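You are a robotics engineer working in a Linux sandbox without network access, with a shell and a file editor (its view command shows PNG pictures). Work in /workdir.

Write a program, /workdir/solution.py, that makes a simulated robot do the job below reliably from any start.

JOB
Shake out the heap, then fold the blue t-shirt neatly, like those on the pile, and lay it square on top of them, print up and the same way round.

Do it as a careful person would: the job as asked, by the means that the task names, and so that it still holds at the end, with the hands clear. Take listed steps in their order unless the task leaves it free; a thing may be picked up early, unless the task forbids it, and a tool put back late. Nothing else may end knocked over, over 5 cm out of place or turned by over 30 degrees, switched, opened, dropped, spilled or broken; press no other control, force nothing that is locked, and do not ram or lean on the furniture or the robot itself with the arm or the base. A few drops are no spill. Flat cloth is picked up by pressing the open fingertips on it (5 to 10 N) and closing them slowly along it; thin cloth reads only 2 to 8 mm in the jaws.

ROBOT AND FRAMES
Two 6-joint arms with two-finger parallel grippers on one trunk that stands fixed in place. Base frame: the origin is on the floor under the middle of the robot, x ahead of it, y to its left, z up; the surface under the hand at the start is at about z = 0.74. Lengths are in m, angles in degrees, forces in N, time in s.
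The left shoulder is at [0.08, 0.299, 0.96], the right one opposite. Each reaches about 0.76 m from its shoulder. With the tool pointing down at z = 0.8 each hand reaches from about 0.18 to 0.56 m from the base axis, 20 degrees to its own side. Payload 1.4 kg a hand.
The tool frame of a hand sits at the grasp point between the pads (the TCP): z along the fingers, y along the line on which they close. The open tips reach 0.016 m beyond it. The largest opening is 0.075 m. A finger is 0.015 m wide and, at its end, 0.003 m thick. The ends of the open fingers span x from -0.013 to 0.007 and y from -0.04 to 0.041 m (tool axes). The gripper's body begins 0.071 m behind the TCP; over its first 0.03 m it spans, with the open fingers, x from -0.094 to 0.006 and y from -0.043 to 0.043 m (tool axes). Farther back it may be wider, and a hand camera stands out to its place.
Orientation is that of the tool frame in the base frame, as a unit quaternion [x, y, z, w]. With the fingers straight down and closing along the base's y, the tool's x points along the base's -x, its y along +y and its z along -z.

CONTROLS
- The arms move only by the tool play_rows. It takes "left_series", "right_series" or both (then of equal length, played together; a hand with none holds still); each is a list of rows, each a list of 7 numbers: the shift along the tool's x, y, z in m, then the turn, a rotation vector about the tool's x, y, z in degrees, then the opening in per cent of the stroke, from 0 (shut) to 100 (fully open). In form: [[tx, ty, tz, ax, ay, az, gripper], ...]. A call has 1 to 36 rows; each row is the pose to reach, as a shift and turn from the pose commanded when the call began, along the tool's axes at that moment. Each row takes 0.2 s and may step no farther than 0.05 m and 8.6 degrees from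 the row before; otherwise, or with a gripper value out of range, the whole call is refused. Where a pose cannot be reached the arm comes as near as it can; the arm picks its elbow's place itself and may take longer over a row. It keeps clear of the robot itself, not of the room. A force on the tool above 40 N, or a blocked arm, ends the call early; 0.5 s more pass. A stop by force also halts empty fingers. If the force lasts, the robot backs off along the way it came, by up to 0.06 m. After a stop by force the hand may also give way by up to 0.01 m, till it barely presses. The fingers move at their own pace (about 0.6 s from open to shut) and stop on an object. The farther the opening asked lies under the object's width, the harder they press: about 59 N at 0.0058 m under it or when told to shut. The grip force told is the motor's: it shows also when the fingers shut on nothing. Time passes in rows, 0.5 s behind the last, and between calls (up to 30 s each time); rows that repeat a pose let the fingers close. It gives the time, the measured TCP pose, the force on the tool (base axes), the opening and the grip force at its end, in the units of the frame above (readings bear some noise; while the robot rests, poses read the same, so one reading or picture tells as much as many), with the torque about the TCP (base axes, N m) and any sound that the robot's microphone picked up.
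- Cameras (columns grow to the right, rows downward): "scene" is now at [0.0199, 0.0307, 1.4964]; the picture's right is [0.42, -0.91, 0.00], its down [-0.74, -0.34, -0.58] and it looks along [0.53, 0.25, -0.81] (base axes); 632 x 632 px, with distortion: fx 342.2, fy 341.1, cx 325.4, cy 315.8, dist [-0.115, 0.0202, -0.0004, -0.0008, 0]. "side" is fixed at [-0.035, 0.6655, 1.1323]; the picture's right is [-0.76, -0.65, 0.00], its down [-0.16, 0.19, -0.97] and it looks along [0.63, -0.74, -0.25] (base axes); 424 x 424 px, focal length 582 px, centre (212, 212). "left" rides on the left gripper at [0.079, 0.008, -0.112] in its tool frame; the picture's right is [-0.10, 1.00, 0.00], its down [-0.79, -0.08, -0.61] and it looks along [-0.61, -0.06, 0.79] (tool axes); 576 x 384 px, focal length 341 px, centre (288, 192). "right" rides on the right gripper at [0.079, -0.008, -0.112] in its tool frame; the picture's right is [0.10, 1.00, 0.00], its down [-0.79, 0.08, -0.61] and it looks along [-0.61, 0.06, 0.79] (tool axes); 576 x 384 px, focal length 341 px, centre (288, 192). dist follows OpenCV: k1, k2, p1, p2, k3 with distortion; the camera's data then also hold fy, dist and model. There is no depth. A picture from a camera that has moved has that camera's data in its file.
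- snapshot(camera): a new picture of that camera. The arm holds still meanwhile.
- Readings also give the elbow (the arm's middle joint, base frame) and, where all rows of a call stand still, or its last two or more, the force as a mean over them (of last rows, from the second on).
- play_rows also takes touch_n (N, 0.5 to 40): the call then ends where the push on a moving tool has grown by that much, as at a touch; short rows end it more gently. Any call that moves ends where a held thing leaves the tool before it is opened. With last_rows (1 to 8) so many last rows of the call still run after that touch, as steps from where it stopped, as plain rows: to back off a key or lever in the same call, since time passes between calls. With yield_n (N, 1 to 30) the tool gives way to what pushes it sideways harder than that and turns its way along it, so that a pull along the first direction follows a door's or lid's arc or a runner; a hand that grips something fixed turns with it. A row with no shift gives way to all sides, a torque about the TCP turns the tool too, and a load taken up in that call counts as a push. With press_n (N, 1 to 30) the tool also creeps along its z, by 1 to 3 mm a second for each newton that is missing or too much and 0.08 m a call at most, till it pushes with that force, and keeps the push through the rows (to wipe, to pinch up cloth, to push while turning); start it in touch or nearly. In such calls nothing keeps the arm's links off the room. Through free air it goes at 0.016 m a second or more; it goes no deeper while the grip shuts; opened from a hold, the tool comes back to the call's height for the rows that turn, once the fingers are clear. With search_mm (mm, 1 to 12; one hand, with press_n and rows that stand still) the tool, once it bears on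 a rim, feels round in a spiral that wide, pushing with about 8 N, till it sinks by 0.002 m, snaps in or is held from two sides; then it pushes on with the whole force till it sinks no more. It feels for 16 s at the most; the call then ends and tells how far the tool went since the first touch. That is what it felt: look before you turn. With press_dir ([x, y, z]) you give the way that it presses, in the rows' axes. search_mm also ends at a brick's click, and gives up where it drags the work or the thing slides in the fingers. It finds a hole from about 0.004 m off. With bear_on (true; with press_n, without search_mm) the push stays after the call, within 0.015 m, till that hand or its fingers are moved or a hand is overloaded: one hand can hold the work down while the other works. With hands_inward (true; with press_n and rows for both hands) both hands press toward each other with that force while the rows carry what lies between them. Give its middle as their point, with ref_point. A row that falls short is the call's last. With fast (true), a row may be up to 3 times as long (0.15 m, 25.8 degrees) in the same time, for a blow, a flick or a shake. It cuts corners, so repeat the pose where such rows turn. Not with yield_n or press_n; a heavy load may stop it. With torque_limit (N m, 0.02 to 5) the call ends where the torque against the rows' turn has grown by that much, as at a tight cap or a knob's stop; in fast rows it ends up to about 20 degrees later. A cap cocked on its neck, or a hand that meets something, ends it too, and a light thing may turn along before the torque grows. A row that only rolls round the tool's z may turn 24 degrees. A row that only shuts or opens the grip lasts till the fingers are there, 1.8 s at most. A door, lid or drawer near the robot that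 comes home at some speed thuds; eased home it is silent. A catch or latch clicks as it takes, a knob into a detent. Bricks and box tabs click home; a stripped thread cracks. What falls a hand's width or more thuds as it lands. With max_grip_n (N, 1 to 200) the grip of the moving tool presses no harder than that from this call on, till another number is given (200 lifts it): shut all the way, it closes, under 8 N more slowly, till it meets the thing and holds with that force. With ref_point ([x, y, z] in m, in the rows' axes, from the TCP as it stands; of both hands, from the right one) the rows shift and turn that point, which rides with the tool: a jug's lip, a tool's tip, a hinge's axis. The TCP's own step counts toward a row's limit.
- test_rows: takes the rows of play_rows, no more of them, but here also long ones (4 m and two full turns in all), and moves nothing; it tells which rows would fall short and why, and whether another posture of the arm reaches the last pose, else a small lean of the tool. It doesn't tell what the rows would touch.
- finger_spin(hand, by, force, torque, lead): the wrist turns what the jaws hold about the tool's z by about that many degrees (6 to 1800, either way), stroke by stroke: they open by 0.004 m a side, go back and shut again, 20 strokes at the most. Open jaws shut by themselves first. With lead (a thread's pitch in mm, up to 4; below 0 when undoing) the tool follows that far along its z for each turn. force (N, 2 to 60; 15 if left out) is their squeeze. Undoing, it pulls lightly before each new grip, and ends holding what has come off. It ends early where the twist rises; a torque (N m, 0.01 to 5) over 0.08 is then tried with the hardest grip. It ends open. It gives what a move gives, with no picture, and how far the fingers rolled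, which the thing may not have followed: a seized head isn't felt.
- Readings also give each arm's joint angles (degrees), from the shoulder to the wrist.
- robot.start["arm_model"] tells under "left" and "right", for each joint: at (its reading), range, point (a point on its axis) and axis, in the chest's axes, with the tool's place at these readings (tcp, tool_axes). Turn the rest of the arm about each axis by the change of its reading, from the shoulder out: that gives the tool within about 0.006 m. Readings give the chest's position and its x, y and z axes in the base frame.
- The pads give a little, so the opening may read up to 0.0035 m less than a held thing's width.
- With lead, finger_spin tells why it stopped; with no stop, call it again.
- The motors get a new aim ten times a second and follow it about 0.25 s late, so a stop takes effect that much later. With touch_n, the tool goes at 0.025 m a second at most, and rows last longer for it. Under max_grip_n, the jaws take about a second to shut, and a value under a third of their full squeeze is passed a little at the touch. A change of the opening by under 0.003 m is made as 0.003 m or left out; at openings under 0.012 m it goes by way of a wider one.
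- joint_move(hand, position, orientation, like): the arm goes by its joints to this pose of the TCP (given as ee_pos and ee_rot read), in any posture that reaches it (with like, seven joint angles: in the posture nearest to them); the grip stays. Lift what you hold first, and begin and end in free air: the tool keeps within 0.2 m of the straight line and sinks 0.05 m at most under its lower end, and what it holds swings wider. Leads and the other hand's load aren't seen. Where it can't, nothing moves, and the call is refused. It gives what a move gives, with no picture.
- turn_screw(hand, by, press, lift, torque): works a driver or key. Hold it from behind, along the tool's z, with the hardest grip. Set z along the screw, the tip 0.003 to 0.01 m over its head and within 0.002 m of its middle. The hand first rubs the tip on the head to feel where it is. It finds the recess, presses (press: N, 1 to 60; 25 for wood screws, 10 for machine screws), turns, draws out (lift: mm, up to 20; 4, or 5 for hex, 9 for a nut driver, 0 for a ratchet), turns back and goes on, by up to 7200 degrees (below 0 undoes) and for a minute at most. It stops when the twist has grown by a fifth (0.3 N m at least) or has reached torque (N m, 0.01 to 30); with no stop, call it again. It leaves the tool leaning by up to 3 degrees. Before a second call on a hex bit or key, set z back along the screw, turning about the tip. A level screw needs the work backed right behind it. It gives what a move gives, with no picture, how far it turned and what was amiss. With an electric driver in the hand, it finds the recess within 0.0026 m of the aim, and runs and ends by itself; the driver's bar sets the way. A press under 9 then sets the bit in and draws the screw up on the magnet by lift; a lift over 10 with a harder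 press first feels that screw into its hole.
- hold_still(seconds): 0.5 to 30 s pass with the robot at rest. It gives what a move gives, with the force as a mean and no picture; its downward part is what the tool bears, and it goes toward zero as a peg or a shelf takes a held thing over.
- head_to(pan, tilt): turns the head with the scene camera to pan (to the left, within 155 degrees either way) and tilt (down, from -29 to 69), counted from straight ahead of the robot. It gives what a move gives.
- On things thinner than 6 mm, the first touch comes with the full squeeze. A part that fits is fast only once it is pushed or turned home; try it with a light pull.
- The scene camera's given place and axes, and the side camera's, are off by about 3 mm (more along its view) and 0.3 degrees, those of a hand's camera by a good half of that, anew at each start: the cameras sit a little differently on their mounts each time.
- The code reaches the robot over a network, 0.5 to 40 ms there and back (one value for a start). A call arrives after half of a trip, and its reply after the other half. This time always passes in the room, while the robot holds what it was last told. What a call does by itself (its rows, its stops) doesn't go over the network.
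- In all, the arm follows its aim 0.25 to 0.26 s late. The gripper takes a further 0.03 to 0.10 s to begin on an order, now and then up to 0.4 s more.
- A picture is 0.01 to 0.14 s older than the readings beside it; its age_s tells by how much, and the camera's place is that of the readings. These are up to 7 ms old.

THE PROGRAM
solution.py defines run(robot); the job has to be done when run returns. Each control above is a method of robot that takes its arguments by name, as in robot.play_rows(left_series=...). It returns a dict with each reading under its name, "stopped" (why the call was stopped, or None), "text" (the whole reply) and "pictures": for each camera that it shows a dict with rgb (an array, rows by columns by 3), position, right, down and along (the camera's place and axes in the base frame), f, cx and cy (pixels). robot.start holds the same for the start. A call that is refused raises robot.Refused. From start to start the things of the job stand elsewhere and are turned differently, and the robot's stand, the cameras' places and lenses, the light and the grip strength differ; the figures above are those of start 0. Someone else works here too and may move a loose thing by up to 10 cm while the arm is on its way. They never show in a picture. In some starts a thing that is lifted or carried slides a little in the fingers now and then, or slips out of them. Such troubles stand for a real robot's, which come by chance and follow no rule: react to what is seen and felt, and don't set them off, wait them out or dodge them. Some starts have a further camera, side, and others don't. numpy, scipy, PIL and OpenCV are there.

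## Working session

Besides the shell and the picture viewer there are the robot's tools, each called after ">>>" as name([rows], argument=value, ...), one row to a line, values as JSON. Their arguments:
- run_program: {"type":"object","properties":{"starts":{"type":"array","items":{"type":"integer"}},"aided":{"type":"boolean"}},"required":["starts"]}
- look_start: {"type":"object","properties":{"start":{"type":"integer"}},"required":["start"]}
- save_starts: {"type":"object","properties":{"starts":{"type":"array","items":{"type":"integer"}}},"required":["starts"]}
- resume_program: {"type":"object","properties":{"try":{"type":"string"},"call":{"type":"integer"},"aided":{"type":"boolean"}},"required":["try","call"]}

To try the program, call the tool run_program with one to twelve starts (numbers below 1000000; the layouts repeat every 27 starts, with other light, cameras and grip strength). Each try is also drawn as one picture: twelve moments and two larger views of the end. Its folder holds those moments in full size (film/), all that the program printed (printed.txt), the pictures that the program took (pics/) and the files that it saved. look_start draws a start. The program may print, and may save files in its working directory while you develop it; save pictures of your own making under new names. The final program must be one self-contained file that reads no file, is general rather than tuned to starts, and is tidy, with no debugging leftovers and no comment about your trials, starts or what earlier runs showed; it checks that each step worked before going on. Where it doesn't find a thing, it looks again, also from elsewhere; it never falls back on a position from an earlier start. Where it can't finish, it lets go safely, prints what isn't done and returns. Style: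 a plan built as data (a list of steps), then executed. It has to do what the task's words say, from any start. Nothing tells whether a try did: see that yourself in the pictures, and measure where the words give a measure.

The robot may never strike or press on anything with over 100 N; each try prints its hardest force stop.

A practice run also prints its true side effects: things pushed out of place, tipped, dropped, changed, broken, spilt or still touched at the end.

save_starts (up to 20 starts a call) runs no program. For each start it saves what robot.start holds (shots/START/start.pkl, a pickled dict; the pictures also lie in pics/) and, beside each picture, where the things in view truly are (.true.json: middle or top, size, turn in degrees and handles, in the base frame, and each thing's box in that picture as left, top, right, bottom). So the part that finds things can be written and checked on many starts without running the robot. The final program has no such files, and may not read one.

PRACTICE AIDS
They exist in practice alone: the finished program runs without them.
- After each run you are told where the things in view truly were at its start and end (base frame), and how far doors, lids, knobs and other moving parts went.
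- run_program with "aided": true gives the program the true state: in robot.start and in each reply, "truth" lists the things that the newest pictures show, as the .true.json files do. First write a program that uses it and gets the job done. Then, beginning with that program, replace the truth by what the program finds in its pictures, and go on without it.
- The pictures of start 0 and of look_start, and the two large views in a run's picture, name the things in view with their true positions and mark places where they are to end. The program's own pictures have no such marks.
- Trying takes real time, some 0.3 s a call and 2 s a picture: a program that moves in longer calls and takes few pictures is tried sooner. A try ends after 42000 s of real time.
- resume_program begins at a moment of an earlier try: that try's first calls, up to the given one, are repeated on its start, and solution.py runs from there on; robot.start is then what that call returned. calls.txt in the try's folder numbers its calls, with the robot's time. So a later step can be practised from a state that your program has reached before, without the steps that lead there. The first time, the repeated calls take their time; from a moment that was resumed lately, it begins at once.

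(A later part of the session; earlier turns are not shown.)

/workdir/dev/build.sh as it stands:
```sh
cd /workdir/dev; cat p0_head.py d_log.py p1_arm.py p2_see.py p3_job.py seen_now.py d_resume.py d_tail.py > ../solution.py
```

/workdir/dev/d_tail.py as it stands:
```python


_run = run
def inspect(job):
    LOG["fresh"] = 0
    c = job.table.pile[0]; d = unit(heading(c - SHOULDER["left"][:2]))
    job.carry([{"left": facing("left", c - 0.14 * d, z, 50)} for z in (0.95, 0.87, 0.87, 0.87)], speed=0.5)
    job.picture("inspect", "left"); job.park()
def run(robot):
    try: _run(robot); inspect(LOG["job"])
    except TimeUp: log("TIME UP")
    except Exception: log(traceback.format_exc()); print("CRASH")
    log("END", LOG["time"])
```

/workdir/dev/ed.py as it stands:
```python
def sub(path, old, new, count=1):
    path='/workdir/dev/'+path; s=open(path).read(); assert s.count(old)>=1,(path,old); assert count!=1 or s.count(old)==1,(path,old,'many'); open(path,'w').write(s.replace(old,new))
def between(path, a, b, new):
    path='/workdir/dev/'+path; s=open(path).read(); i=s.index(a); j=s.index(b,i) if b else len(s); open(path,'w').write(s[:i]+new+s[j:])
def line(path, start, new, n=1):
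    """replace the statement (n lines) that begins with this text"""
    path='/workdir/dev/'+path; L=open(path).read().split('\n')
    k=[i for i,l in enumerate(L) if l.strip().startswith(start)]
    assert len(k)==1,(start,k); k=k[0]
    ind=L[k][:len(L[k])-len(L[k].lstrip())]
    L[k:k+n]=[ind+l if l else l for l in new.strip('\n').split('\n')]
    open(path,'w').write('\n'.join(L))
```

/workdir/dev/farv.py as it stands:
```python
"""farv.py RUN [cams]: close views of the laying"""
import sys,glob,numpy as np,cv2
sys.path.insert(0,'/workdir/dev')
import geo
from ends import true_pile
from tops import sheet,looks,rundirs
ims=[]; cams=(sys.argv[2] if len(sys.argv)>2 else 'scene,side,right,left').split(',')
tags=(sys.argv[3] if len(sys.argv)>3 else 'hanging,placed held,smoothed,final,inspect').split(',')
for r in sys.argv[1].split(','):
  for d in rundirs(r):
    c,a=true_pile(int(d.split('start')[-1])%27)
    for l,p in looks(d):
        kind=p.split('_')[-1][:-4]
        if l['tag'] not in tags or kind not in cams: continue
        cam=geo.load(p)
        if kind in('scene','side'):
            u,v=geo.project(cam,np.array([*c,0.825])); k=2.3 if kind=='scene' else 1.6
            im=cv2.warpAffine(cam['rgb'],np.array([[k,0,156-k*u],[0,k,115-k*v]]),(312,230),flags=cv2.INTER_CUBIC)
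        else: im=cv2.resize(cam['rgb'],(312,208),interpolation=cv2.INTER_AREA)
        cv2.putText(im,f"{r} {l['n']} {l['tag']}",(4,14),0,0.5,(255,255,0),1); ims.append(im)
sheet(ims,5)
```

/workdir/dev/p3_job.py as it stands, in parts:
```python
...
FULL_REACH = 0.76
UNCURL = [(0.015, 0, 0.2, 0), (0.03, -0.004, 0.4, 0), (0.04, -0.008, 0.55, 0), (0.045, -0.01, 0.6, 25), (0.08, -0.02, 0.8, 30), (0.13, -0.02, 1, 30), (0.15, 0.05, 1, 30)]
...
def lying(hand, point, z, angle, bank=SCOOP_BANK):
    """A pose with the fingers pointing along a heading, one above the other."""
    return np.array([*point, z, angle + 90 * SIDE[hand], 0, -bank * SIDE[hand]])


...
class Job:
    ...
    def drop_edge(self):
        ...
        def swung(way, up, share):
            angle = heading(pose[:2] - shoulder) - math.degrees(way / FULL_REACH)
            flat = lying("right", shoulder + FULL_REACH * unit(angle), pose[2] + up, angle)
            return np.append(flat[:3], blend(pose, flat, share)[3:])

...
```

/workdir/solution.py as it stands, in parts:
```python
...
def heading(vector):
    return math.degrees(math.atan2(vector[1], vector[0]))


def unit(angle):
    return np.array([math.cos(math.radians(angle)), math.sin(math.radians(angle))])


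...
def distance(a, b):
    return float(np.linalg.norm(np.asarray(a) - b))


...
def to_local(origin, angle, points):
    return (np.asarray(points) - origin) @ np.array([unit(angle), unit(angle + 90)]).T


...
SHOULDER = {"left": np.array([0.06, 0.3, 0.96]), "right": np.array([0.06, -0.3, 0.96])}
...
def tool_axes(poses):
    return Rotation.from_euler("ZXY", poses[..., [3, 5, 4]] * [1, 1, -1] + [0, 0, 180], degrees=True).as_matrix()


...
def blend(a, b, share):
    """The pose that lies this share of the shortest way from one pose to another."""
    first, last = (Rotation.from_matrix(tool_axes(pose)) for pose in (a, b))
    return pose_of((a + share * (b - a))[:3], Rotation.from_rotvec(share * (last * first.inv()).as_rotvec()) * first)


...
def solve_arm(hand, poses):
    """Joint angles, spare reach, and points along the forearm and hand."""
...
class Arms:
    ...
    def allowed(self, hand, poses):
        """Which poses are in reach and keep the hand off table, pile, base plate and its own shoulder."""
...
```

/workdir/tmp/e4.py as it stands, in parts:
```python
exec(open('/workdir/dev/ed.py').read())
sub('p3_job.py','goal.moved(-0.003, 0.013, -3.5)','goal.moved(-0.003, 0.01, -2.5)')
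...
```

View /workdir/tmp/a.jpg

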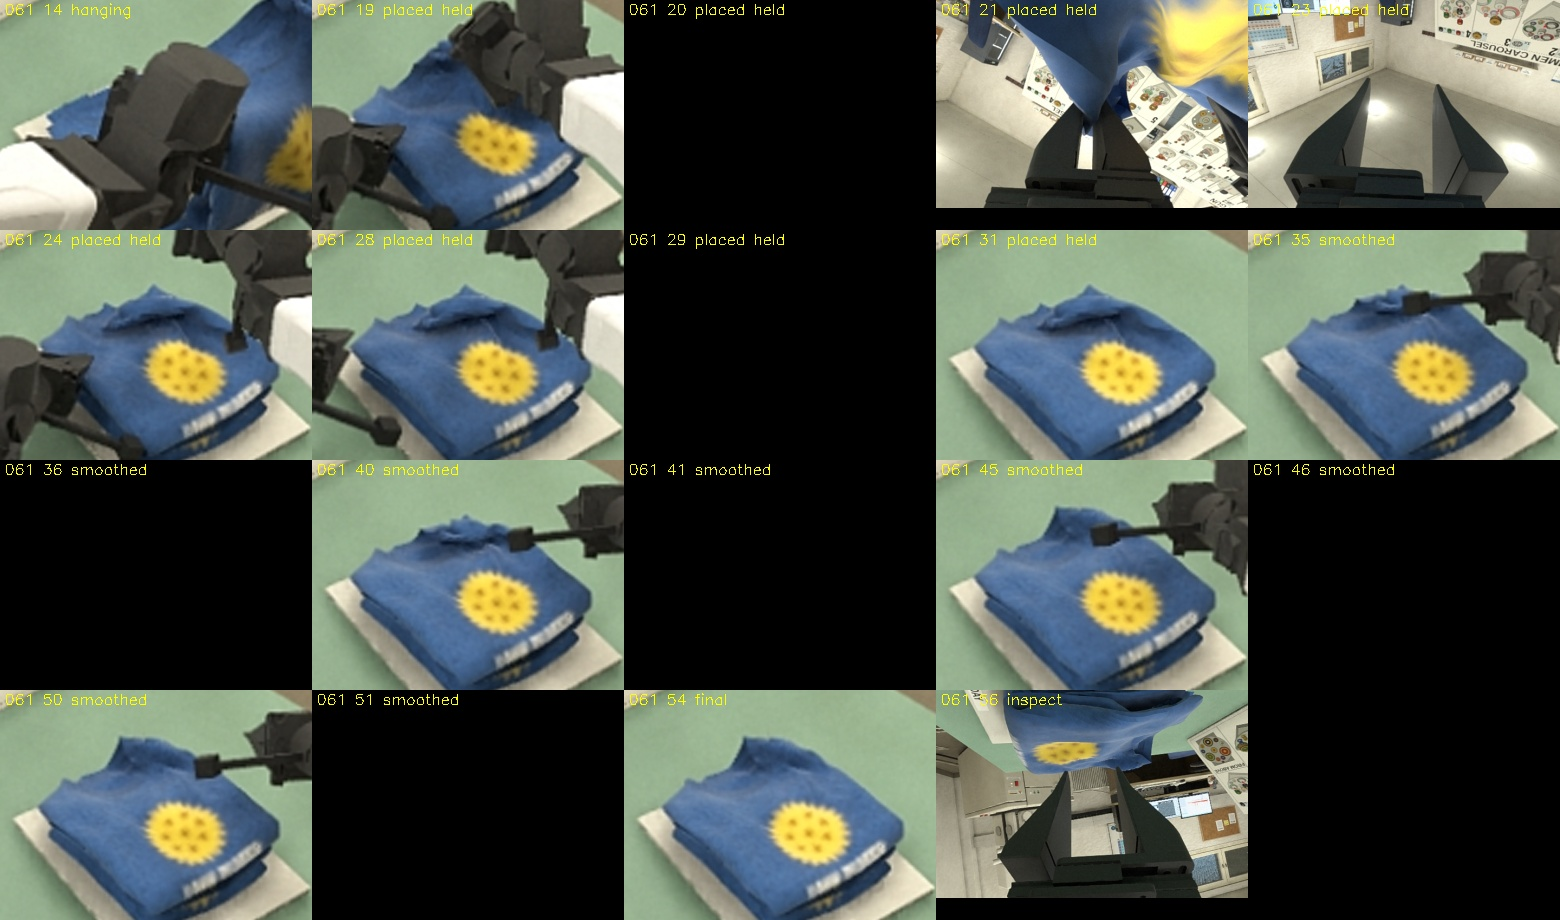

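```bash
cd /workdir && cat > tmp/e.py <<'E'
exec(open('/workdir/dev/ed.py').read())
sub('p3_job.py','''            flat = lying("right", shoulder + FULL_REACH * unit(angle), pose[2] + up, angle)
''','''            reach = np.interp(share, (0.3, 1), (distance(pose[:2], shoulder), FULL_REACH))
            flat = lying("right", shoulder + reach * unit(angle), pose[2] + up, angle)
''')
E
python3 tmp/e.py && sh dev/build.sh && cat > tmp/t.py <<'E'
import numpy as np,os
os.chdir('/workdir/tmp/mock')
g={}; exec(open('/workdir/solution.py').read(),g); globals().update(g)
np.set_printoptions(precision=3,suppress=True,linewidth=200)
pose=np.array([0.766,-0.096,0.858,40,60,-26]); shoulder=SHOULDER['right'][:2]
class A(Arms):
    def __init__(s): s.pile=(np.array([0.723,-0.091]),37)
a=A()
def swung(way, up, share):
    angle = heading(pose[:2] - shoulder) - math.degrees(way / FULL_REACH)
    reach = np.interp(share, (0.3, 1), (distance(pose[:2], shoulder), FULL_REACH))
    flat = lying("right", shoulder + reach * unit(angle), pose[2] + up, angle)
    return np.append(flat[:3], blend(pose, flat, share)[3:])
for r in [(0,0,0,0)]+UNCURL:
    p=swung(*r[:3]); j,sp,pts=solve_arm('right',p[None]); print(r,p,sp,a.allowed('right',p[None]),to_local(*a.pile,p[:2]),tool_axes(p).T.round(2).tolist())
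E
python3 tmp/t.py
```

```text
(0, 0, 0, 0) [  0.766  -0.096   0.858  40.     60.    -26.   ] [0.012] [ True] [ 0.031 -0.03 ] [[-0.14, -0.61, -0.78], [-0.58, 0.69, -0.44], [0.8, 0.39, -0.45]]
(0.015, 0, 0.2, 0) [ 0.77  -0.11   0.858 26.716 65.402 -4.722] [0.012] [False] [ 0.026 -0.043] [[-0.34, -0.25, -0.91], [-0.45, 0.89, -0.08], [0.83, 0.38, -0.41]]
(0.03, -0.004, 0.4, 0) [ 0.777 -0.123  0.854 14.6   66.203 17.203] [0.012] [False] [ 0.024 -0.058] [[-0.46, 0.16, -0.87], [-0.24, 0.92, 0.3], [0.86, 0.35, -0.39]]
(0.04, -0.008, 0.55, 0) [ 0.784 -0.131  0.85   4.079 63.449 33.496] [0.011] [False] [ 0.025 -0.069] [[-0.48, 0.46, -0.75], [-0.06, 0.83, 0.55], [0.87, 0.31, -0.37]]
(0.045, -0.01, 0.6, 25) [ 0.787 -0.136  0.848 -0.21  61.627 38.796] [0.011] [False] [ 0.024 -0.074] [[-0.47, 0.55, -0.69], [0.0, 0.78, 0.63], [0.88, 0.29, -0.37]]
(0.08, -0.02, 0.8, 30) [  0.801  -0.168   0.838 -26.923  45.248  58.055] [0.01] [ True] [ 0.016 -0.109] [[-0.35, 0.86, -0.38], [0.24, 0.47, 0.85], [0.9, 0.21, -0.37]]
(0.13, -0.02, 1, 30) [  0.815  -0.216   0.838 -83.684   0.     66.   ] [0.008] [ True] [-0.002 -0.156] [[-0.11, 0.99, -0.0], [0.4, 0.04, 0.91], [0.91, 0.1, -0.41]]
(0.15, 0.05, 1, 30) [  0.817  -0.236   0.908 -85.192   0.     66.   ] [0.006] [ True] [-0.012 -0.173] [[-0.08, 1.0, -0.0], [0.41, 0.03, 0.91], [0.91, 0.08, -0.41]]
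```

```bash
cd /workdir && cat > tmp/e.py <<'E'
exec(open('/workdir/dev/ed.py').read())
line('p3_job.py','UNCURL =','UNCURL = [(0.015, 0.009, 0.2, 0), (0.03, 0.008, 0.4, 0), (0.04, 0.001, 0.55, 0), (0.045, -0.004, 0.6, 25), (0.08, -0.02, 0.8, 30), (0.13, -0.02, 1, 30), (0.15, 0.05, 1, 30)]')
E
python3 tmp/e.py && sh dev/build.sh && python3 tmp/t.py | cut -c1-120
```

```text
(0, 0, 0, 0) [  0.766  -0.096   0.858  40.     60.    -26.   ] [0.012] [ True] [ 0.031 -0.03 ] [[-0.14, -0.61, -0.78], [
(0.015, 0.009, 0.2, 0) [ 0.77  -0.11   0.867 26.716 65.402 -4.722] [0.012] [ True] [ 0.026 -0.043] [[-0.34, -0.25, -0.91
(0.03, 0.008, 0.4, 0) [ 0.777 -0.123  0.866 14.6   66.203 17.203] [0.011] [ True] [ 0.024 -0.058] [[-0.46, 0.16, -0.87],
(0.04, 0.001, 0.55, 0) [ 0.784 -0.131  0.859  4.079 63.449 33.496] [0.011] [ True] [ 0.025 -0.069] [[-0.48, 0.46, -0.75]
(0.045, -0.004, 0.6, 25) [ 0.787 -0.136  0.854 -0.21  61.627 38.796] [0.011] [ True] [ 0.024 -0.074] [[-0.47, 0.55, -0.6
(0.08, -0.02, 0.8, 30) [  0.801  -0.168   0.838 -26.923  45.248  58.055] [0.01] [ True] [ 0.016 -0.109] [[-0.35, 0.86, -
(0.13, -0.02, 1, 30) [  0.815  -0.216   0.838 -83.684   0.     66.   ] [0.008] [ True] [-0.002 -0.156] [[-0.11, 0.99, -0
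(0.15, 0.05, 1, 30) [  0.817  -0.236   0.908 -85.192   0.     66.   ] [0.006] [ True] [-0.012 -0.173] [[-0.08, 1.0, -0.0
```

>>> resume_program(try="059_start320", call=104, aided=true)

```text
start 320: the program ran to its end; ended at 263 s after 53 calls; force stops 0; side effects: none; picture: runs/062_start320/film.png
truly, at the start (base frame, m): blue t-shirt middle [0.383, 0.284, 0.777], its own corners (two of the hem, then the upper outer ends) [[0.423, 0.341, 0.742], [0.412, 0.288, 0.742], [0.312, 0.199, 0.741], [0.348, 0.339, 0.745]], the middle of its top edge [0.355, 0.265, 0.797], 17% lying open
truly, at the end (base frame, m): blue t-shirt middle [0.72, -0.097, 0.808], its own corners (two of the hem, then the upper outer ends) [[0.761, 0.002, 0.801], [0.827, -0.073, 0.805], [0.729, -0.115, 0.799], [0.749, -0.106, 0.814]], the middle of its top edge [0.815, -0.022, 0.795], 28% lying open
192 s: find the pile and the shirt
194 s: lay it on the pile
The shirt lies folded on the pile.
```

```bash
cd /workdir && python3 dev/farv.py 062 scene,right,left && python3 dev/judge.py 061 062
```

```text
061_start320
   placed held corners [[-102, -105], [-113, 105], [90, -20], [103, 107]] neck [108  11] hem [[93, 52], [70, -18]] high 108 mean 25
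   placed held corners [[-103, -108], [-113, 105], [106, -77], [103, 107]] neck [113   0] hem [[93, 52], [86, -34]] high 63 mean 16
   placed held corners [[-103, -108], [-114, 105], [106, -77], [100, 110]] neck [113   2] hem [[92, 54], [85, -33]] high 63 mean 16
   smoothed corners [[-103, -108], [-114, 105], [105, -78], [100, 110]] neck [114   2] hem [[92, 54], [88, -38]] high 51 mean 15
   smoothed corners [[-103, -108], [-114, 105], [105, -78], [100, 110]] neck [115   3] hem [[92, 54], [88, -39]] high 51 mean 15
   final corners [[-103, -108], [-114, 105], [105, -78], [100, 110]] neck [115   3] hem [[92, 54], [88, -39]] high 51 mean 15
062_start320
   placed held corners [[-103, -107], [-105, 103], [92, -21], [103, 108]] neck [108  12] hem [[91, 51], [72, -18]] high 110 mean 26
   placed held corners [[-100, -109], [-105, 102], [62, -73], [103, 102]] neck [97 -1] hem [[87, 47], [57, -36]] high 111 mean 27
   placed held corners [[-100, -109], [-105, 102], [62, -73], [103, 102]] neck [97 -1] hem [[87, 47], [57, -36]] high 112 mean 27
   placed held corners [[-100, -111], [-104, 102], [102, -93], [103, 107]] neck [113  -3] hem [[88, 47], [92, -48]] high 59 mean 16
   placed held corners [[-101, -112], [-106, 102], [102, -93], [99, 111]] neck [113   1] hem [[86, 51], [92, -47]] high 58 mean 16
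   smoothed corners [[-101, -111], [-106, 102], [103, -94], [99, 111]] neck [114   0] hem [[86, 51], [93, -48]] high 45 mean 16
   smoothed corners [[-101, -111], [-106, 102], [104, -93], [99, 110]] neck [115   0] hem [[86, 51], [94, -48]] high 38 mean 15
   final corners [[-101, -111], [-106, 102], [104, -93], [99, 110]] neck [115   0] hem [[86, 51], [94, -48]] high 38 mean 15
```

View /workdir/tmp/a.jpg

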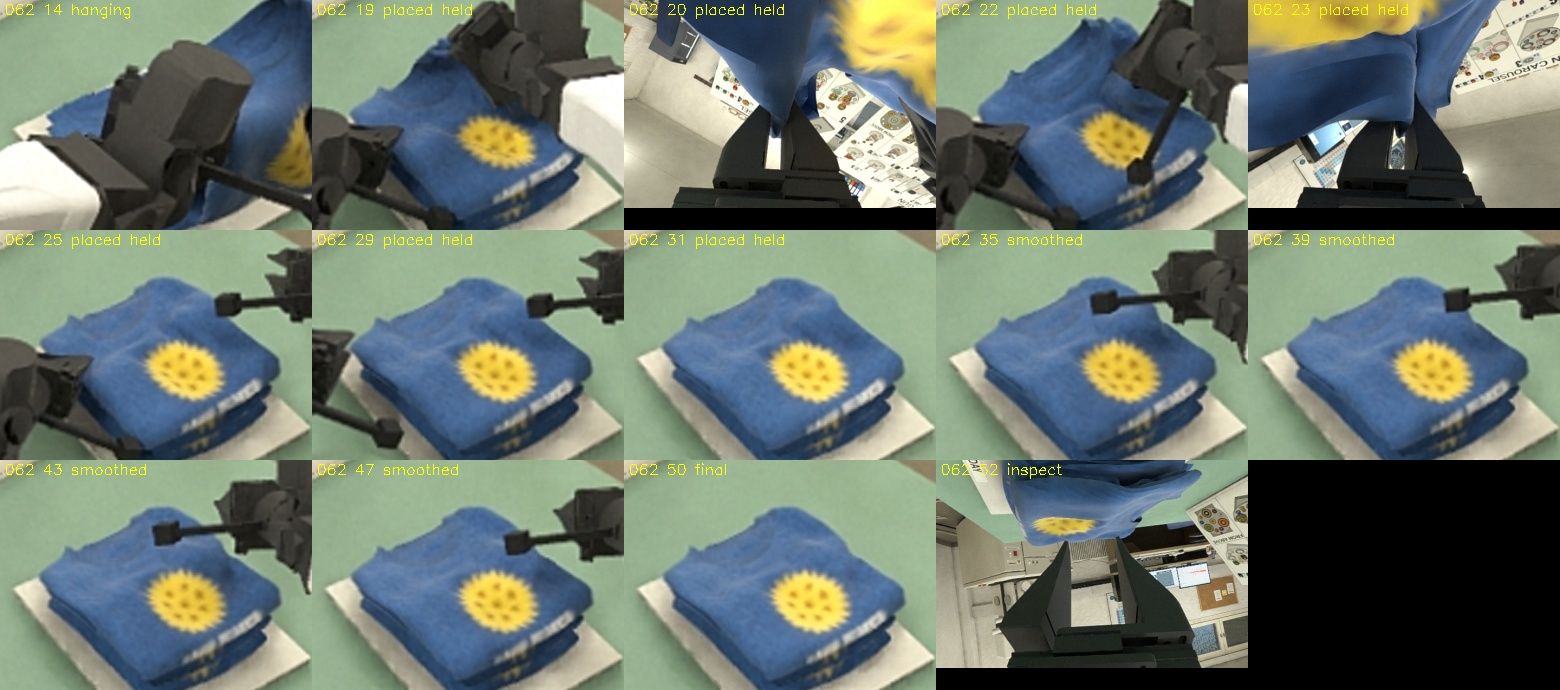

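>>> resume_program(try="059_start305", call=105, aided=true)

```text
start 305: the program ran to its end; ended at 274 s after 53 calls; force stops 0; side effects: none; picture: runs/063_start305/film.png
truly, at the start (base frame, m): blue t-shirt middle [0.383, 0.284, 0.777], its own corners (two of the hem, then the upper outer ends) [[0.423, 0.341, 0.742], [0.412, 0.288, 0.742], [0.312, 0.199, 0.741], [0.348, 0.339, 0.745]], the middle of its top edge [0.355, 0.265, 0.797], 17% lying open
truly, at the end (base frame, m): blue t-shirt middle [0.706, -0.126, 0.809], its own corners (two of the hem, then the upper outer ends) [[0.747, -0.024, 0.797], [0.814, -0.1, 0.807], [0.677, -0.163, 0.799], [0.65, -0.104, 0.819]], the middle of its top edge [0.808, -0.067, 0.799], 27% lying open
200 s: find the pile and the shirt
201 s: lay it on the pile
The shirt lies folded on the pile.
```

>>> resume_program(try="059_start310", call=125, aided=true)

```text
start 310: the program ran to its end; ended at 307 s after 54 calls; force stops 0; side effects: none; picture: runs/064_start310/film.png
truly, at the start (base frame, m): blue t-shirt middle [0.383, 0.284, 0.777], its own corners (two of the hem, then the upper outer ends) [[0.423, 0.341, 0.742], [0.412, 0.288, 0.742], [0.312, 0.199, 0.741], [0.348, 0.339, 0.745]], the middle of its top edge [0.355, 0.265, 0.797], 17% lying open
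truly, at the end (base frame, m): blue t-shirt middle [0.725, -0.147, 0.807], its own corners (two of the hem, then the upper outer ends) [[0.76, -0.032, 0.795], [0.8, -0.097, 0.811], [0.724, -0.175, 0.804], [0.737, -0.155, 0.814]], the middle of its top edge [0.817, -0.071, 0.795], 26% lying open
233 s: find the pile and the shirt
235 s: lay it on the pile
The shirt lies folded on the pile.
```

```bash
cd /workdir && ls runs | tail -4 && python3 dev/farv.py 063,064 scene 'placed held,final' && python3 dev/judge.py 060 063 064
```

```text
061_start320
062_start320
063_start305
064_start310
063_start305
   placed held corners [[-97, -103], [-99, 103], [110, -24], [103, 100]] neck [105  -2] hem [[98, 56], [78, -16]] high 98 mean 24
   placed held corners [[-86, -102], [-98, 103], [83, -82], [103, 98]] neck [ 95 -10] hem [[96, 52], [82, -44]] high 98 mean 25
   placed held corners [[-86, -102], [-98, 103], [83, -82], [103, 98]] neck [ 95 -10] hem [[96, 52], [82, -45]] high 98 mean 25
   placed held corners [[-91, -104], [-98, 103], [121, -88], [103, 98]] neck [116 -12] hem [[96, 52], [103, -40]] high 62 mean 17
   placed held corners [[-93, -104], [-99, 102], [120, -90], [104, 100]] neck [117  -9] hem [[93, 58], [102, -40]] high 62 mean 17
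   smoothed corners [[-94, -105], [-99, 102], [120, -88], [104, 100]] neck [117  -9] hem [[93, 58], [102, -40]] high 47 mean 17
   smoothed corners [[-96, -105], [-99, 102], [121, -89], [104, 100]] neck [116 -14] hem [[92, 57], [101, -44]] high 40 mean 16
   final corners [[-96, -105], [-99, 102], [121, -89], [104, 100]] neck [116 -14] hem [[92, 57], [101, -44]] high 40 mean 16
064_start310
   placed held corners [[-102, -96], [-100, 95], [93, -24], [100, 101]] neck [107  -8] hem [[99, 45], [70, -9]] high 106 mean 28
   placed held corners [[-95, -103], [-100, 93], [87, -71], [101, 97]] neck [ 93 -21] hem [[99, 40], [58, -27]] high 102 mean 25
   placed held corners [[-96, -102], [-100, 93], [87, -71], [101, 97]] neck [ 93 -21] hem [[99, 40], [58, -27]] high 103 mean 26
   placed held corners [[-98, -115], [-100, 93], [108, -104], [101, 98]] neck [120 -14] hem [[103, 43], [88, -28]] high 39 mean 14
   placed held corners [[-99, -114], [-99, 94], [107, -105], [104, 99]] neck [120 -15] hem [[103, 44], [87, -28]] high 39 mean 14
   smoothed corners [[-99, -114], [-99, 94], [107, -105], [104, 99]] neck [120 -15] hem [[103, 44], [87, -28]] high 39 mean 14
   smoothed corners [[-100, -114], [-99, 94], [107, -105], [106, 84]] neck [115 -25] hem [[103, 43], [84, -31]] high 39 mean 14
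   final corners [[-100, -114], [-99, 94], [107, -105], [106, 84]] neck [115 -25] hem [[103, 43], [84, -31]] high 39 mean 14
```

View /workdir/tmp/a.jpg

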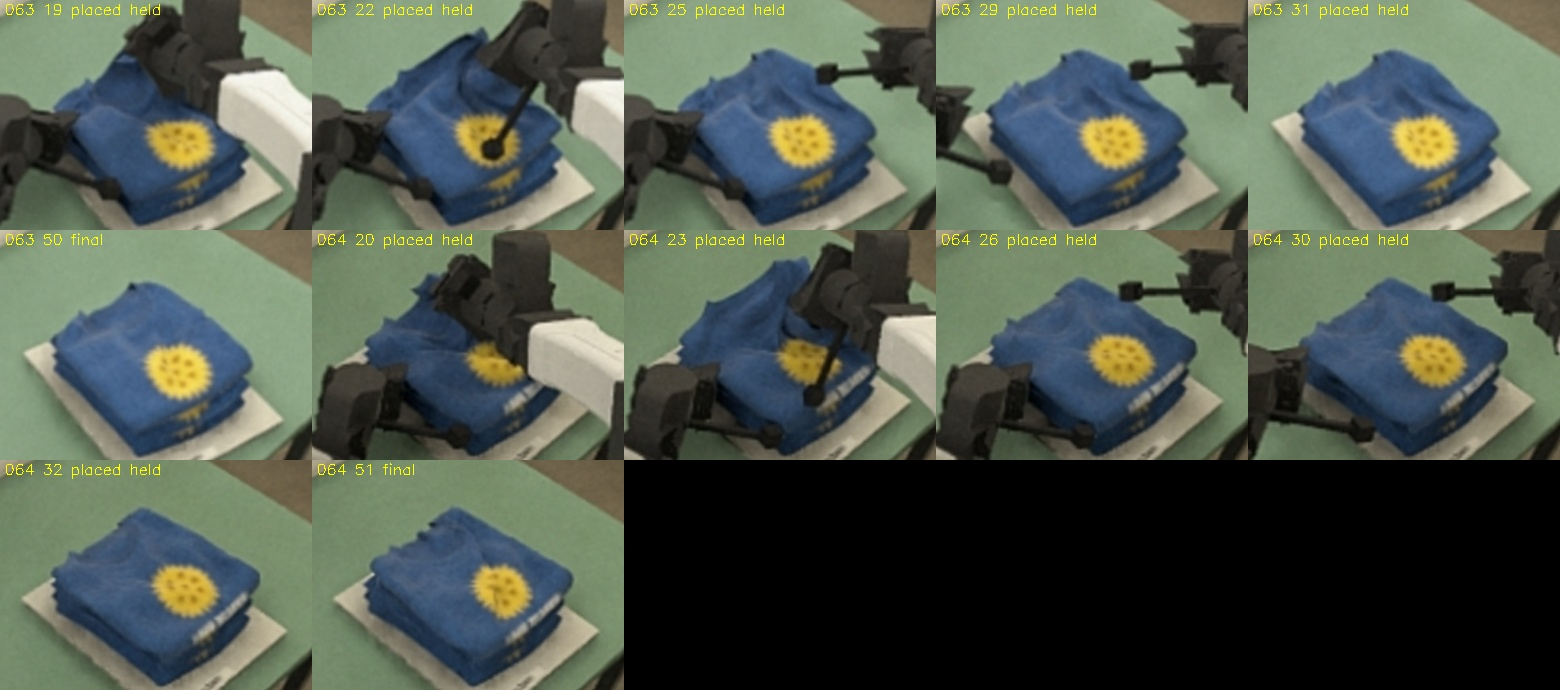

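```bash
cd /workdir && python3 dev/farv.py 062,063,064 scene 'smoothed,final' && for r in 062 063 064; do grep -n "held {" runs/${r}_*/log.txt; done; tail -42 runs/064_*/log.txt | cut -c1-220; cat dev/d_log.py | head -70
```

```text
28:  held {'left': array([0.162, 0.08 ]), 'right': array([ 0.161, -0.07 ])} sun [ 0.075 -0.003] {'left': 0.7449257652727369, 'right': 0.7449562446861503}
46:  #19 LOOK placed held {'centre': [0.711, -0.091, 0.819], 'top_z': 0.903, 'own_corners': [[0.765, 0.005, 0.8], [0.791, -0.062, 0.856], [0.728, -0.118, 0.798], [0.744, -0.104, 0.819]], 'lies_open': 0.22, 'neck': [0.802, -0.017, 0.823]}
48:  #20 LOOK placed held {'centre': [0.711, -0.091, 0.819], 'top_z': 0.903, 'own_corners': [[0.765, 0.005, 0.8], [0.791, -0.062, 0.856], [0.728, -0.118, 0.798], [0.744, -0.104, 0.819]], 'lies_open': 0.22, 'neck': [0.802, -0.017, 0.823]}
51:  #22 LOOK placed held {'centre': [0.714, -0.095, 0.82], 'top_z': 0.904, 'own_corners': [[0.764, -0.001, 0.812], [0.79, -0.085, 0.864], [0.729, -0.115, 0.798], [0.749, -0.102, 0.814]], 'lies_open': 0.23, 'neck': [0.801, -0.034, 0.852]}
52:  #23 LOOK placed held {'centre': [0.714, -0.095, 0.82], 'top_z': 0.905, 'own_corners': [[0.764, -0.001, 0.812], [0.79, -0.085, 0.864], [0.729, -0.115, 0.798], [0.749, -0.102, 0.814]], 'lies_open': 0.23, 'neck': [0.801, -0.034, 0.852]}
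55:  #25 LOOK placed held {'centre': [0.72, -0.096, 0.809], 'top_z': 0.852, 'own_corners': [[0.765, -0.001, 0.802], [0.826, -0.075, 0.807], [0.729, -0.115, 0.799], [0.748, -0.105, 0.812]], 'lies_open': 0.27, 'neck': [0.815, -0.026, 0.795]}
62:  #29 LOOK placed held {'centre': [0.719, -0.095, 0.809], 'top_z': 0.851, 'own_corners': [[0.761, 0.002, 0.801], [0.825, -0.073, 0.806], [0.729, -0.114, 0.799], [0.748, -0.104, 0.812]], 'lies_open': 0.27, 'neck': [0.813, -0.022, 0.795]}
66:  #31 LOOK placed held {'centre': [0.719, -0.095, 0.809], 'top_z': 0.851, 'own_corners': [[0.761, 0.002, 0.801], [0.825, -0.073, 0.806], [0.729, -0.114, 0.799], [0.748, -0.104, 0.812]], 'lies_open': 0.27, 'neck': [0.813, -0.022, 0.795]}
28:  held {'left': array([0.17 , 0.079]), 'right': array([ 0.17 , -0.077])} sun [0.055 0.004] {'left': 0.740292324485706, 'right': 0.7428179781578834}
46:  #19 LOOK placed held {'centre': [0.699, -0.125, 0.817], 'top_z': 0.891, 'own_corners': [[0.755, -0.024, 0.796], [0.78, -0.095, 0.845], [0.676, -0.166, 0.8], [0.652, -0.103, 0.819]], 'lies_open': 0.23, 'neck': [0.794, -0.067, 0.826]}
48:  #20 LOOK placed held {'centre': [0.699, -0.125, 0.817], 'top_z': 0.891, 'own_corners': [[0.755, -0.024, 0.796], [0.78, -0.095, 0.845], [0.676, -0.166, 0.8], [0.652, -0.103, 0.819]], 'lies_open': 0.23, 'neck': [0.794, -0.067, 0.826]}
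51:  #22 LOOK placed held {'centre': [0.703, -0.124, 0.818], 'top_z': 0.891, 'own_corners': [[0.756, -0.028, 0.801], [0.8, -0.115, 0.864], [0.678, -0.164, 0.798], [0.653, -0.103, 0.82]], 'lies_open': 0.23, 'neck': [0.791, -0.08, 0.857]}
52:  #23 LOOK placed held {'centre': [0.704, -0.124, 0.818], 'top_z': 0.891, 'own_corners': [[0.756, -0.028, 0.801], [0.8, -0.116, 0.864], [0.678, -0.164, 0.798], [0.653, -0.103, 0.82]], 'lies_open': 0.23, 'neck': [0.791, -0.08, 0.856]}
55:  #25 LOOK placed held {'centre': [0.707, -0.126, 0.81], 'top_z': 0.855, 'own_corners': [[0.756, -0.028, 0.797], [0.814, -0.1, 0.808], [0.678, -0.164, 0.799], [0.653, -0.104, 0.819]], 'lies_open': 0.26, 'neck': [0.809, -0.069, 0.8]}
62:  #29 LOOK placed held {'centre': [0.705, -0.124, 0.81], 'top_z': 0.855, 'own_corners': [[0.747, -0.023, 0.797], [0.812, -0.097, 0.807], [0.677, -0.163, 0.799], [0.65, -0.103, 0.819]], 'lies_open': 0.26, 'neck': [0.806, -0.063, 0.799]}
66:  #31 LOOK placed held {'centre': [0.705, -0.124, 0.81], 'top_z': 0.855, 'own_corners': [[0.747, -0.023, 0.797], [0.812, -0.097, 0.807], [0.677, -0.163, 0.799], [0.65, -0.103, 0.819]], 'lies_open': 0.26, 'neck': [0.806, -0.063, 0.799]}
30:  held {'left': array([0.154, 0.078]), 'right': array([ 0.156, -0.065])} sun [ 0.071 -0.003] {'left': 0.7294123872336896, 'right': 0.7525295127609279}
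48:  #20 LOOK placed held {'centre': [0.71, -0.14, 0.821], 'top_z': 0.899, 'own_corners': [[0.758, -0.034, 0.797], [0.776, -0.093, 0.829], [0.718, -0.179, 0.804], [0.729, -0.155, 0.816]], 'lies_open': 0.21, 'neck': [0.801, -0.066, 0.823]}
50:  #21 LOOK placed held {'centre': [0.71, -0.14, 0.821], 'top_z': 0.899, 'own_corners': [[0.758, -0.034, 0.797], [0.776, -0.093, 0.829], [0.718, -0.179, 0.804], [0.729, -0.155, 0.816]], 'lies_open': 0.21, 'neck': [0.801, -0.066, 0.823]}
53:  #23 LOOK placed held {'centre': [0.715, -0.145, 0.818], 'top_z': 0.895, 'own_corners': [[0.762, -0.039, 0.803], [0.78, -0.115, 0.853], [0.723, -0.176, 0.803], [0.735, -0.152, 0.812]], 'lies_open': 0.22, 'neck': [0.801, -0.086, 0.85]}
54:  #24 LOOK placed held {'centre': [0.715, -0.145, 0.819], 'top_z': 0.896, 'own_corners': [[0.762, -0.039, 0.803], [0.78, -0.115, 0.853], [0.724, -0.176, 0.803], [0.736, -0.152, 0.812]], 'lies_open': 0.22, 'neck': [0.801, -0.086, 0.851]}
57:  #26 LOOK placed held {'centre': [0.725, -0.146, 0.807], 'top_z': 0.832, 'own_corners': [[0.762, -0.034, 0.795], [0.802, -0.095, 0.809], [0.724, -0.176, 0.804], [0.739, -0.155, 0.816]], 'lies_open': 0.27, 'neck': [0.815, -0.062, 0.794]}
64:  #30 LOOK placed held {'centre': [0.724, -0.144, 0.807], 'top_z': 0.832, 'own_corners': [[0.759, -0.031, 0.795], [0.8, -0.093, 0.809], [0.724, -0.175, 0.804], [0.738, -0.153, 0.816]], 'lies_open': 0.28, 'neck': [0.813, -0.06, 0.794]}
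68:  #32 LOOK placed held {'centre': [0.724, -0.144, 0.807], 'top_z': 0.832, 'own_corners': [[0.759, -0.031, 0.795], [0.8, -0.093, 0.809], [0.724, -0.175, 0.804], [0.738, -0.153, 0.816]], 'lies_open': 0.28, 'neck': [0.813, -0.06, 0.794]}
      r [ 0.17  -0.55   0.965] y-60 t5 b0 err=[ 7 -6 -1] F=[ 3 -5  2] w=37.2
  #32 LOOK placed held {'centre': [0.724, -0.144, 0.807], 'top_z': 0.832, 'own_corners': [[0.759, -0.031, 0.795], [0.8, -0.093, 0.809], [0.724, -0.175, 0.804], [0.738, -0.153, 0.816]], 'lies_open': 0.28, 'neck': [0.813, 
  #33 t=278.3 real=3856 rows=8
      r [ 0.772 -0.079  0.916] y-73 t0 b62 err=[-3  3 14] F=[-6  0 -1] w=0.0
  #34 t=279.4 real=3857 rows=3
      r [ 0.772 -0.079  0.842] y-73 t0 b62 err=[-1  4 10] F=[2 0 2] w=0.0
  #35 t=282.4 real=3875 rows=12
      r [ 0.806 -0.187  0.916] y-81 t0 b68 err=[  0   2 -15] F=[12  2 -2] w=0.0
  #36 LOOK smoothed {'centre': [0.724, -0.144, 0.807], 'top_z': 0.832, 'own_corners': [[0.759, -0.031, 0.795], [0.8, -0.093, 0.809], [0.724, -0.175, 0.804], [0.738, -0.153, 0.816]], 'lies_open': 0.28, 'neck': [0.813, -0.
  #37 t=283.2 real=3876 rows=1
      r [ 0.719 -0.133  0.916] y-76 t0 b62 err=[  2  -6 -21] F=[6 2 0] w=0.0
  #38 t=284.4 real=3877 rows=3
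      r [ 0.719 -0.133  0.842] y-76 t0 b62 err=[-1  3  8] F=[1 1 1] w=0.0
  #39 t=287.3 real=3881 rows=12
      r [ 0.812 -0.231  0.916] y-85 t0 b68 err=[  2   0 -15] F=[16  0 -2] w=0.0
  #40 LOOK smoothed {'centre': [0.724, -0.144, 0.807], 'top_z': 0.832, 'own_corners': [[0.759, -0.031, 0.795], [0.8, -0.093, 0.809], [0.724, -0.175, 0.804], [0.738, -0.153, 0.816]], 'lies_open': 0.28, 'neck': [0.813, -0.
  #41 t=288.3 real=3882 rows=2
      r [ 0.772 -0.079  0.916] y-73 t0 b62 err=[ -2  11 -10] F=[-5  3 -2] w=0.0
  #42 t=289.8 real=3884 rows=4
      r [ 0.772 -0.079  0.831] y-73 t0 b62 err=[ 1  2 16] F=[2 0 3] w=0.0
  #43 t=292.9 real=3921 rows=13
      r [ 0.806 -0.187  0.916] y-81 t0 b68 err=[ -2   1 -25] F=[ 8  2 -3] w=0.0
  #44 LOOK smoothed {'centre': [0.725, -0.147, 0.807], 'top_z': 0.832, 'own_corners': [[0.76, -0.032, 0.795], [0.8, -0.097, 0.811], [0.723, -0.175, 0.804], [0.737, -0.155, 0.814]], 'lies_open': 0.26, 'neck': [0.817, -0.0
  #45 t=293.8 real=3923 rows=1
      r [ 0.719 -0.133  0.916] y-76 t0 b62 err=[ 3  3 -1] F=[7 3 1] w=0.0
  #46 t=295.2 real=3926 rows=4
      r [ 0.719 -0.133  0.831] y-76 t0 b62 err=[ 2  3 11] F=[1 0 2] w=0.0
  #47 t=298.5 real=3942 rows=13
      r [ 0.812 -0.231  0.916] y-85 t0 b68 err=[  1   2 -12] F=[12  0 -2] w=0.0
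  #48 LOOK smoothed {'centre': [0.725, -0.147, 0.807], 'top_z': 0.832, 'own_corners': [[0.76, -0.032, 0.795], [0.8, -0.097, 0.811], [0.724, -0.175, 0.804], [0.737, -0.155, 0.814]], 'lies_open': 0.26, 'neck': [0.817, -0.0
  #49 t=299.7 real=3943 rows=1
      r [ 0.812 -0.231  0.916] y-85 t0 b68 err=[  1   3 -14] F=[14  1 -2] w=38.1
  #50 t=301.9 real=3945 rows=8
      r [ 0.17  -0.55   0.965] y-60 t5 b0 err=[17 -6 -4] F=[ 1 -7  1] w=38.1
  #51 LOOK final {'centre': [0.725, -0.147, 0.807], 'top_z': 0.832, 'own_corners': [[0.76, -0.032, 0.795], [0.8, -0.097, 0.811], [0.724, -0.175, 0.804], [0.737, -0.155, 0.814]], 'lies_open': 0.26, 'neck': [0.817, -0.071,
  stack overhang 0.000 sun 0.0051 added 0.0105 [-0.006 -0.009]
  #52 t=304.9 real=3948 rows=11
      l [ 0.61  -0.063  0.87 ] y-33 t50 b0 err=[4 7 4] F=[ 3 -2  2] w=36.9
  #53 LOOK inspect {'centre': [0.725, -0.147, 0.807], 'top_z': 0.832, 'own_corners': [[0.76, -0.032, 0.795], [0.8, -0.097, 0.811], [0.724, -0.175, 0.804], [0.737, -0.155, 0.814]], 'lies_open': 0.26, 'neck': [0.817, -0.07
  #54 t=307.1 real=3950 rows=8
      l [0.17  0.55  0.965] y60 t5 b0 err=[ 6 10 -3] F=[-3 -1 -4] w=36.9
END 307.1
import time, pickle, json, traceback
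np.set_printoptions(precision=3, suppress=True, linewidth=200, legacy="1.25")
LOG = {"t0": time.time(), "n": 0, "moves": [], "looks": [], "time": 0, "limit": 900, "step": ""}
def log(*a):
    if a[0] == "STEP": LOG["step"] = a[1]; LOG["fresh"] = 1
    with open("log.txt", "a") as f: print(*a, file=f)
class TimeUp(Exception): pass
class Counting:
    def __init__(s, r): s._r = r; s.start = r.start; s.Refused = r.Refused
    def __getattr__(s, name):
        def f(**kw):
            early = LOG["step"].startswith(("shake", "spread", "bring"))
            if LOG["time"] > LOG["limit"] + (0 if early else 60 if LOG["step"].startswith(("swing", "turn it on")) else 250) and LOG.pop("fresh", 0): raise TimeUp()
            LOG["fresh"] = 0
            o = getattr(s._r, name)(**kw); LOG["n"] += 1; LOG["last"] = o; LOG["time"] = o.get("time", LOG["time"])
            if name == "joint_move": log("  #%d joint_move" % LOG["n"], o["time"])
            return o
        return f
def log_move(arms, paths, chunk):
    r = arms.reading
    s = f"  #{LOG['n']} t={r['time']} real={time.time()-LOG['t0']:.0f} rows={len(chunk)}" + (f" STOP={r['stopped']}" if r['stopped'] else "")
    gap = min(arm_gaps(row.get('left', arms.pose['left'])[None, :6], row.get('right', arms.pose['right'])[None, :6])[0, 0] for row in chunk)
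    if gap < 0.06: s += f" gap={gap:.3f}"
    for h in paths:
        s += f"\n      {h[0]} {arms.pose[h][:3]} y{arms.pose[h][3]:.0f} t{arms.pose[h][4]:.0f} b{arms.pose[h][5]:.0f} err={((arms.position(h)-arms.pose[h][:3])*1000).round().astype(int)} F={np.round(r[h+'_wrist_force']).astype(int)} w={arms.width(h)*1000:.1f}"
    extra = [l for l in r['text'].split('\n') if not l.startswith(('left_', 'right_', 'time', 'chest', 'head', 'left joints allow', 'right joints allow'))]
    if extra: s += f"\n      TEXT {extra}"
    log(s)
    LOG["moves"].append(dict(n=LOG['n'], rows=chunk, r={k: v for k, v in r.items() if k not in ('pictures', 'arm_model')}))
    pickle.dump(LOG["moves"], open("moves.pkl", "wb"))
TAGS = ["heap", "heap", "laid", "laid", "flat", "flat", "one side", "strip", "strip", "packet", "packet", "final"]
def log_look(reply, tag=""):
    tag = tag or LOG["tag"]
    t = [t for t in reply.get("truth", []) if t["name"] == "blue t-shirt"]
    log(f"  #{LOG['n']} LOOK {tag}", *([{k: v for k, v in t[0].items() if k not in ("name", "corners")}] if t else []))
    LOG["looks"].append(dict(n=LOG['n'], tag=tag, truth=reply.get("truth"), r={k: v for k, v in reply.items() if k not in ('pictures', 'text', 'arm_model', 'truth')}))
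    pickle.dump(LOG["looks"], open("looks.pkl", "wb"))
```

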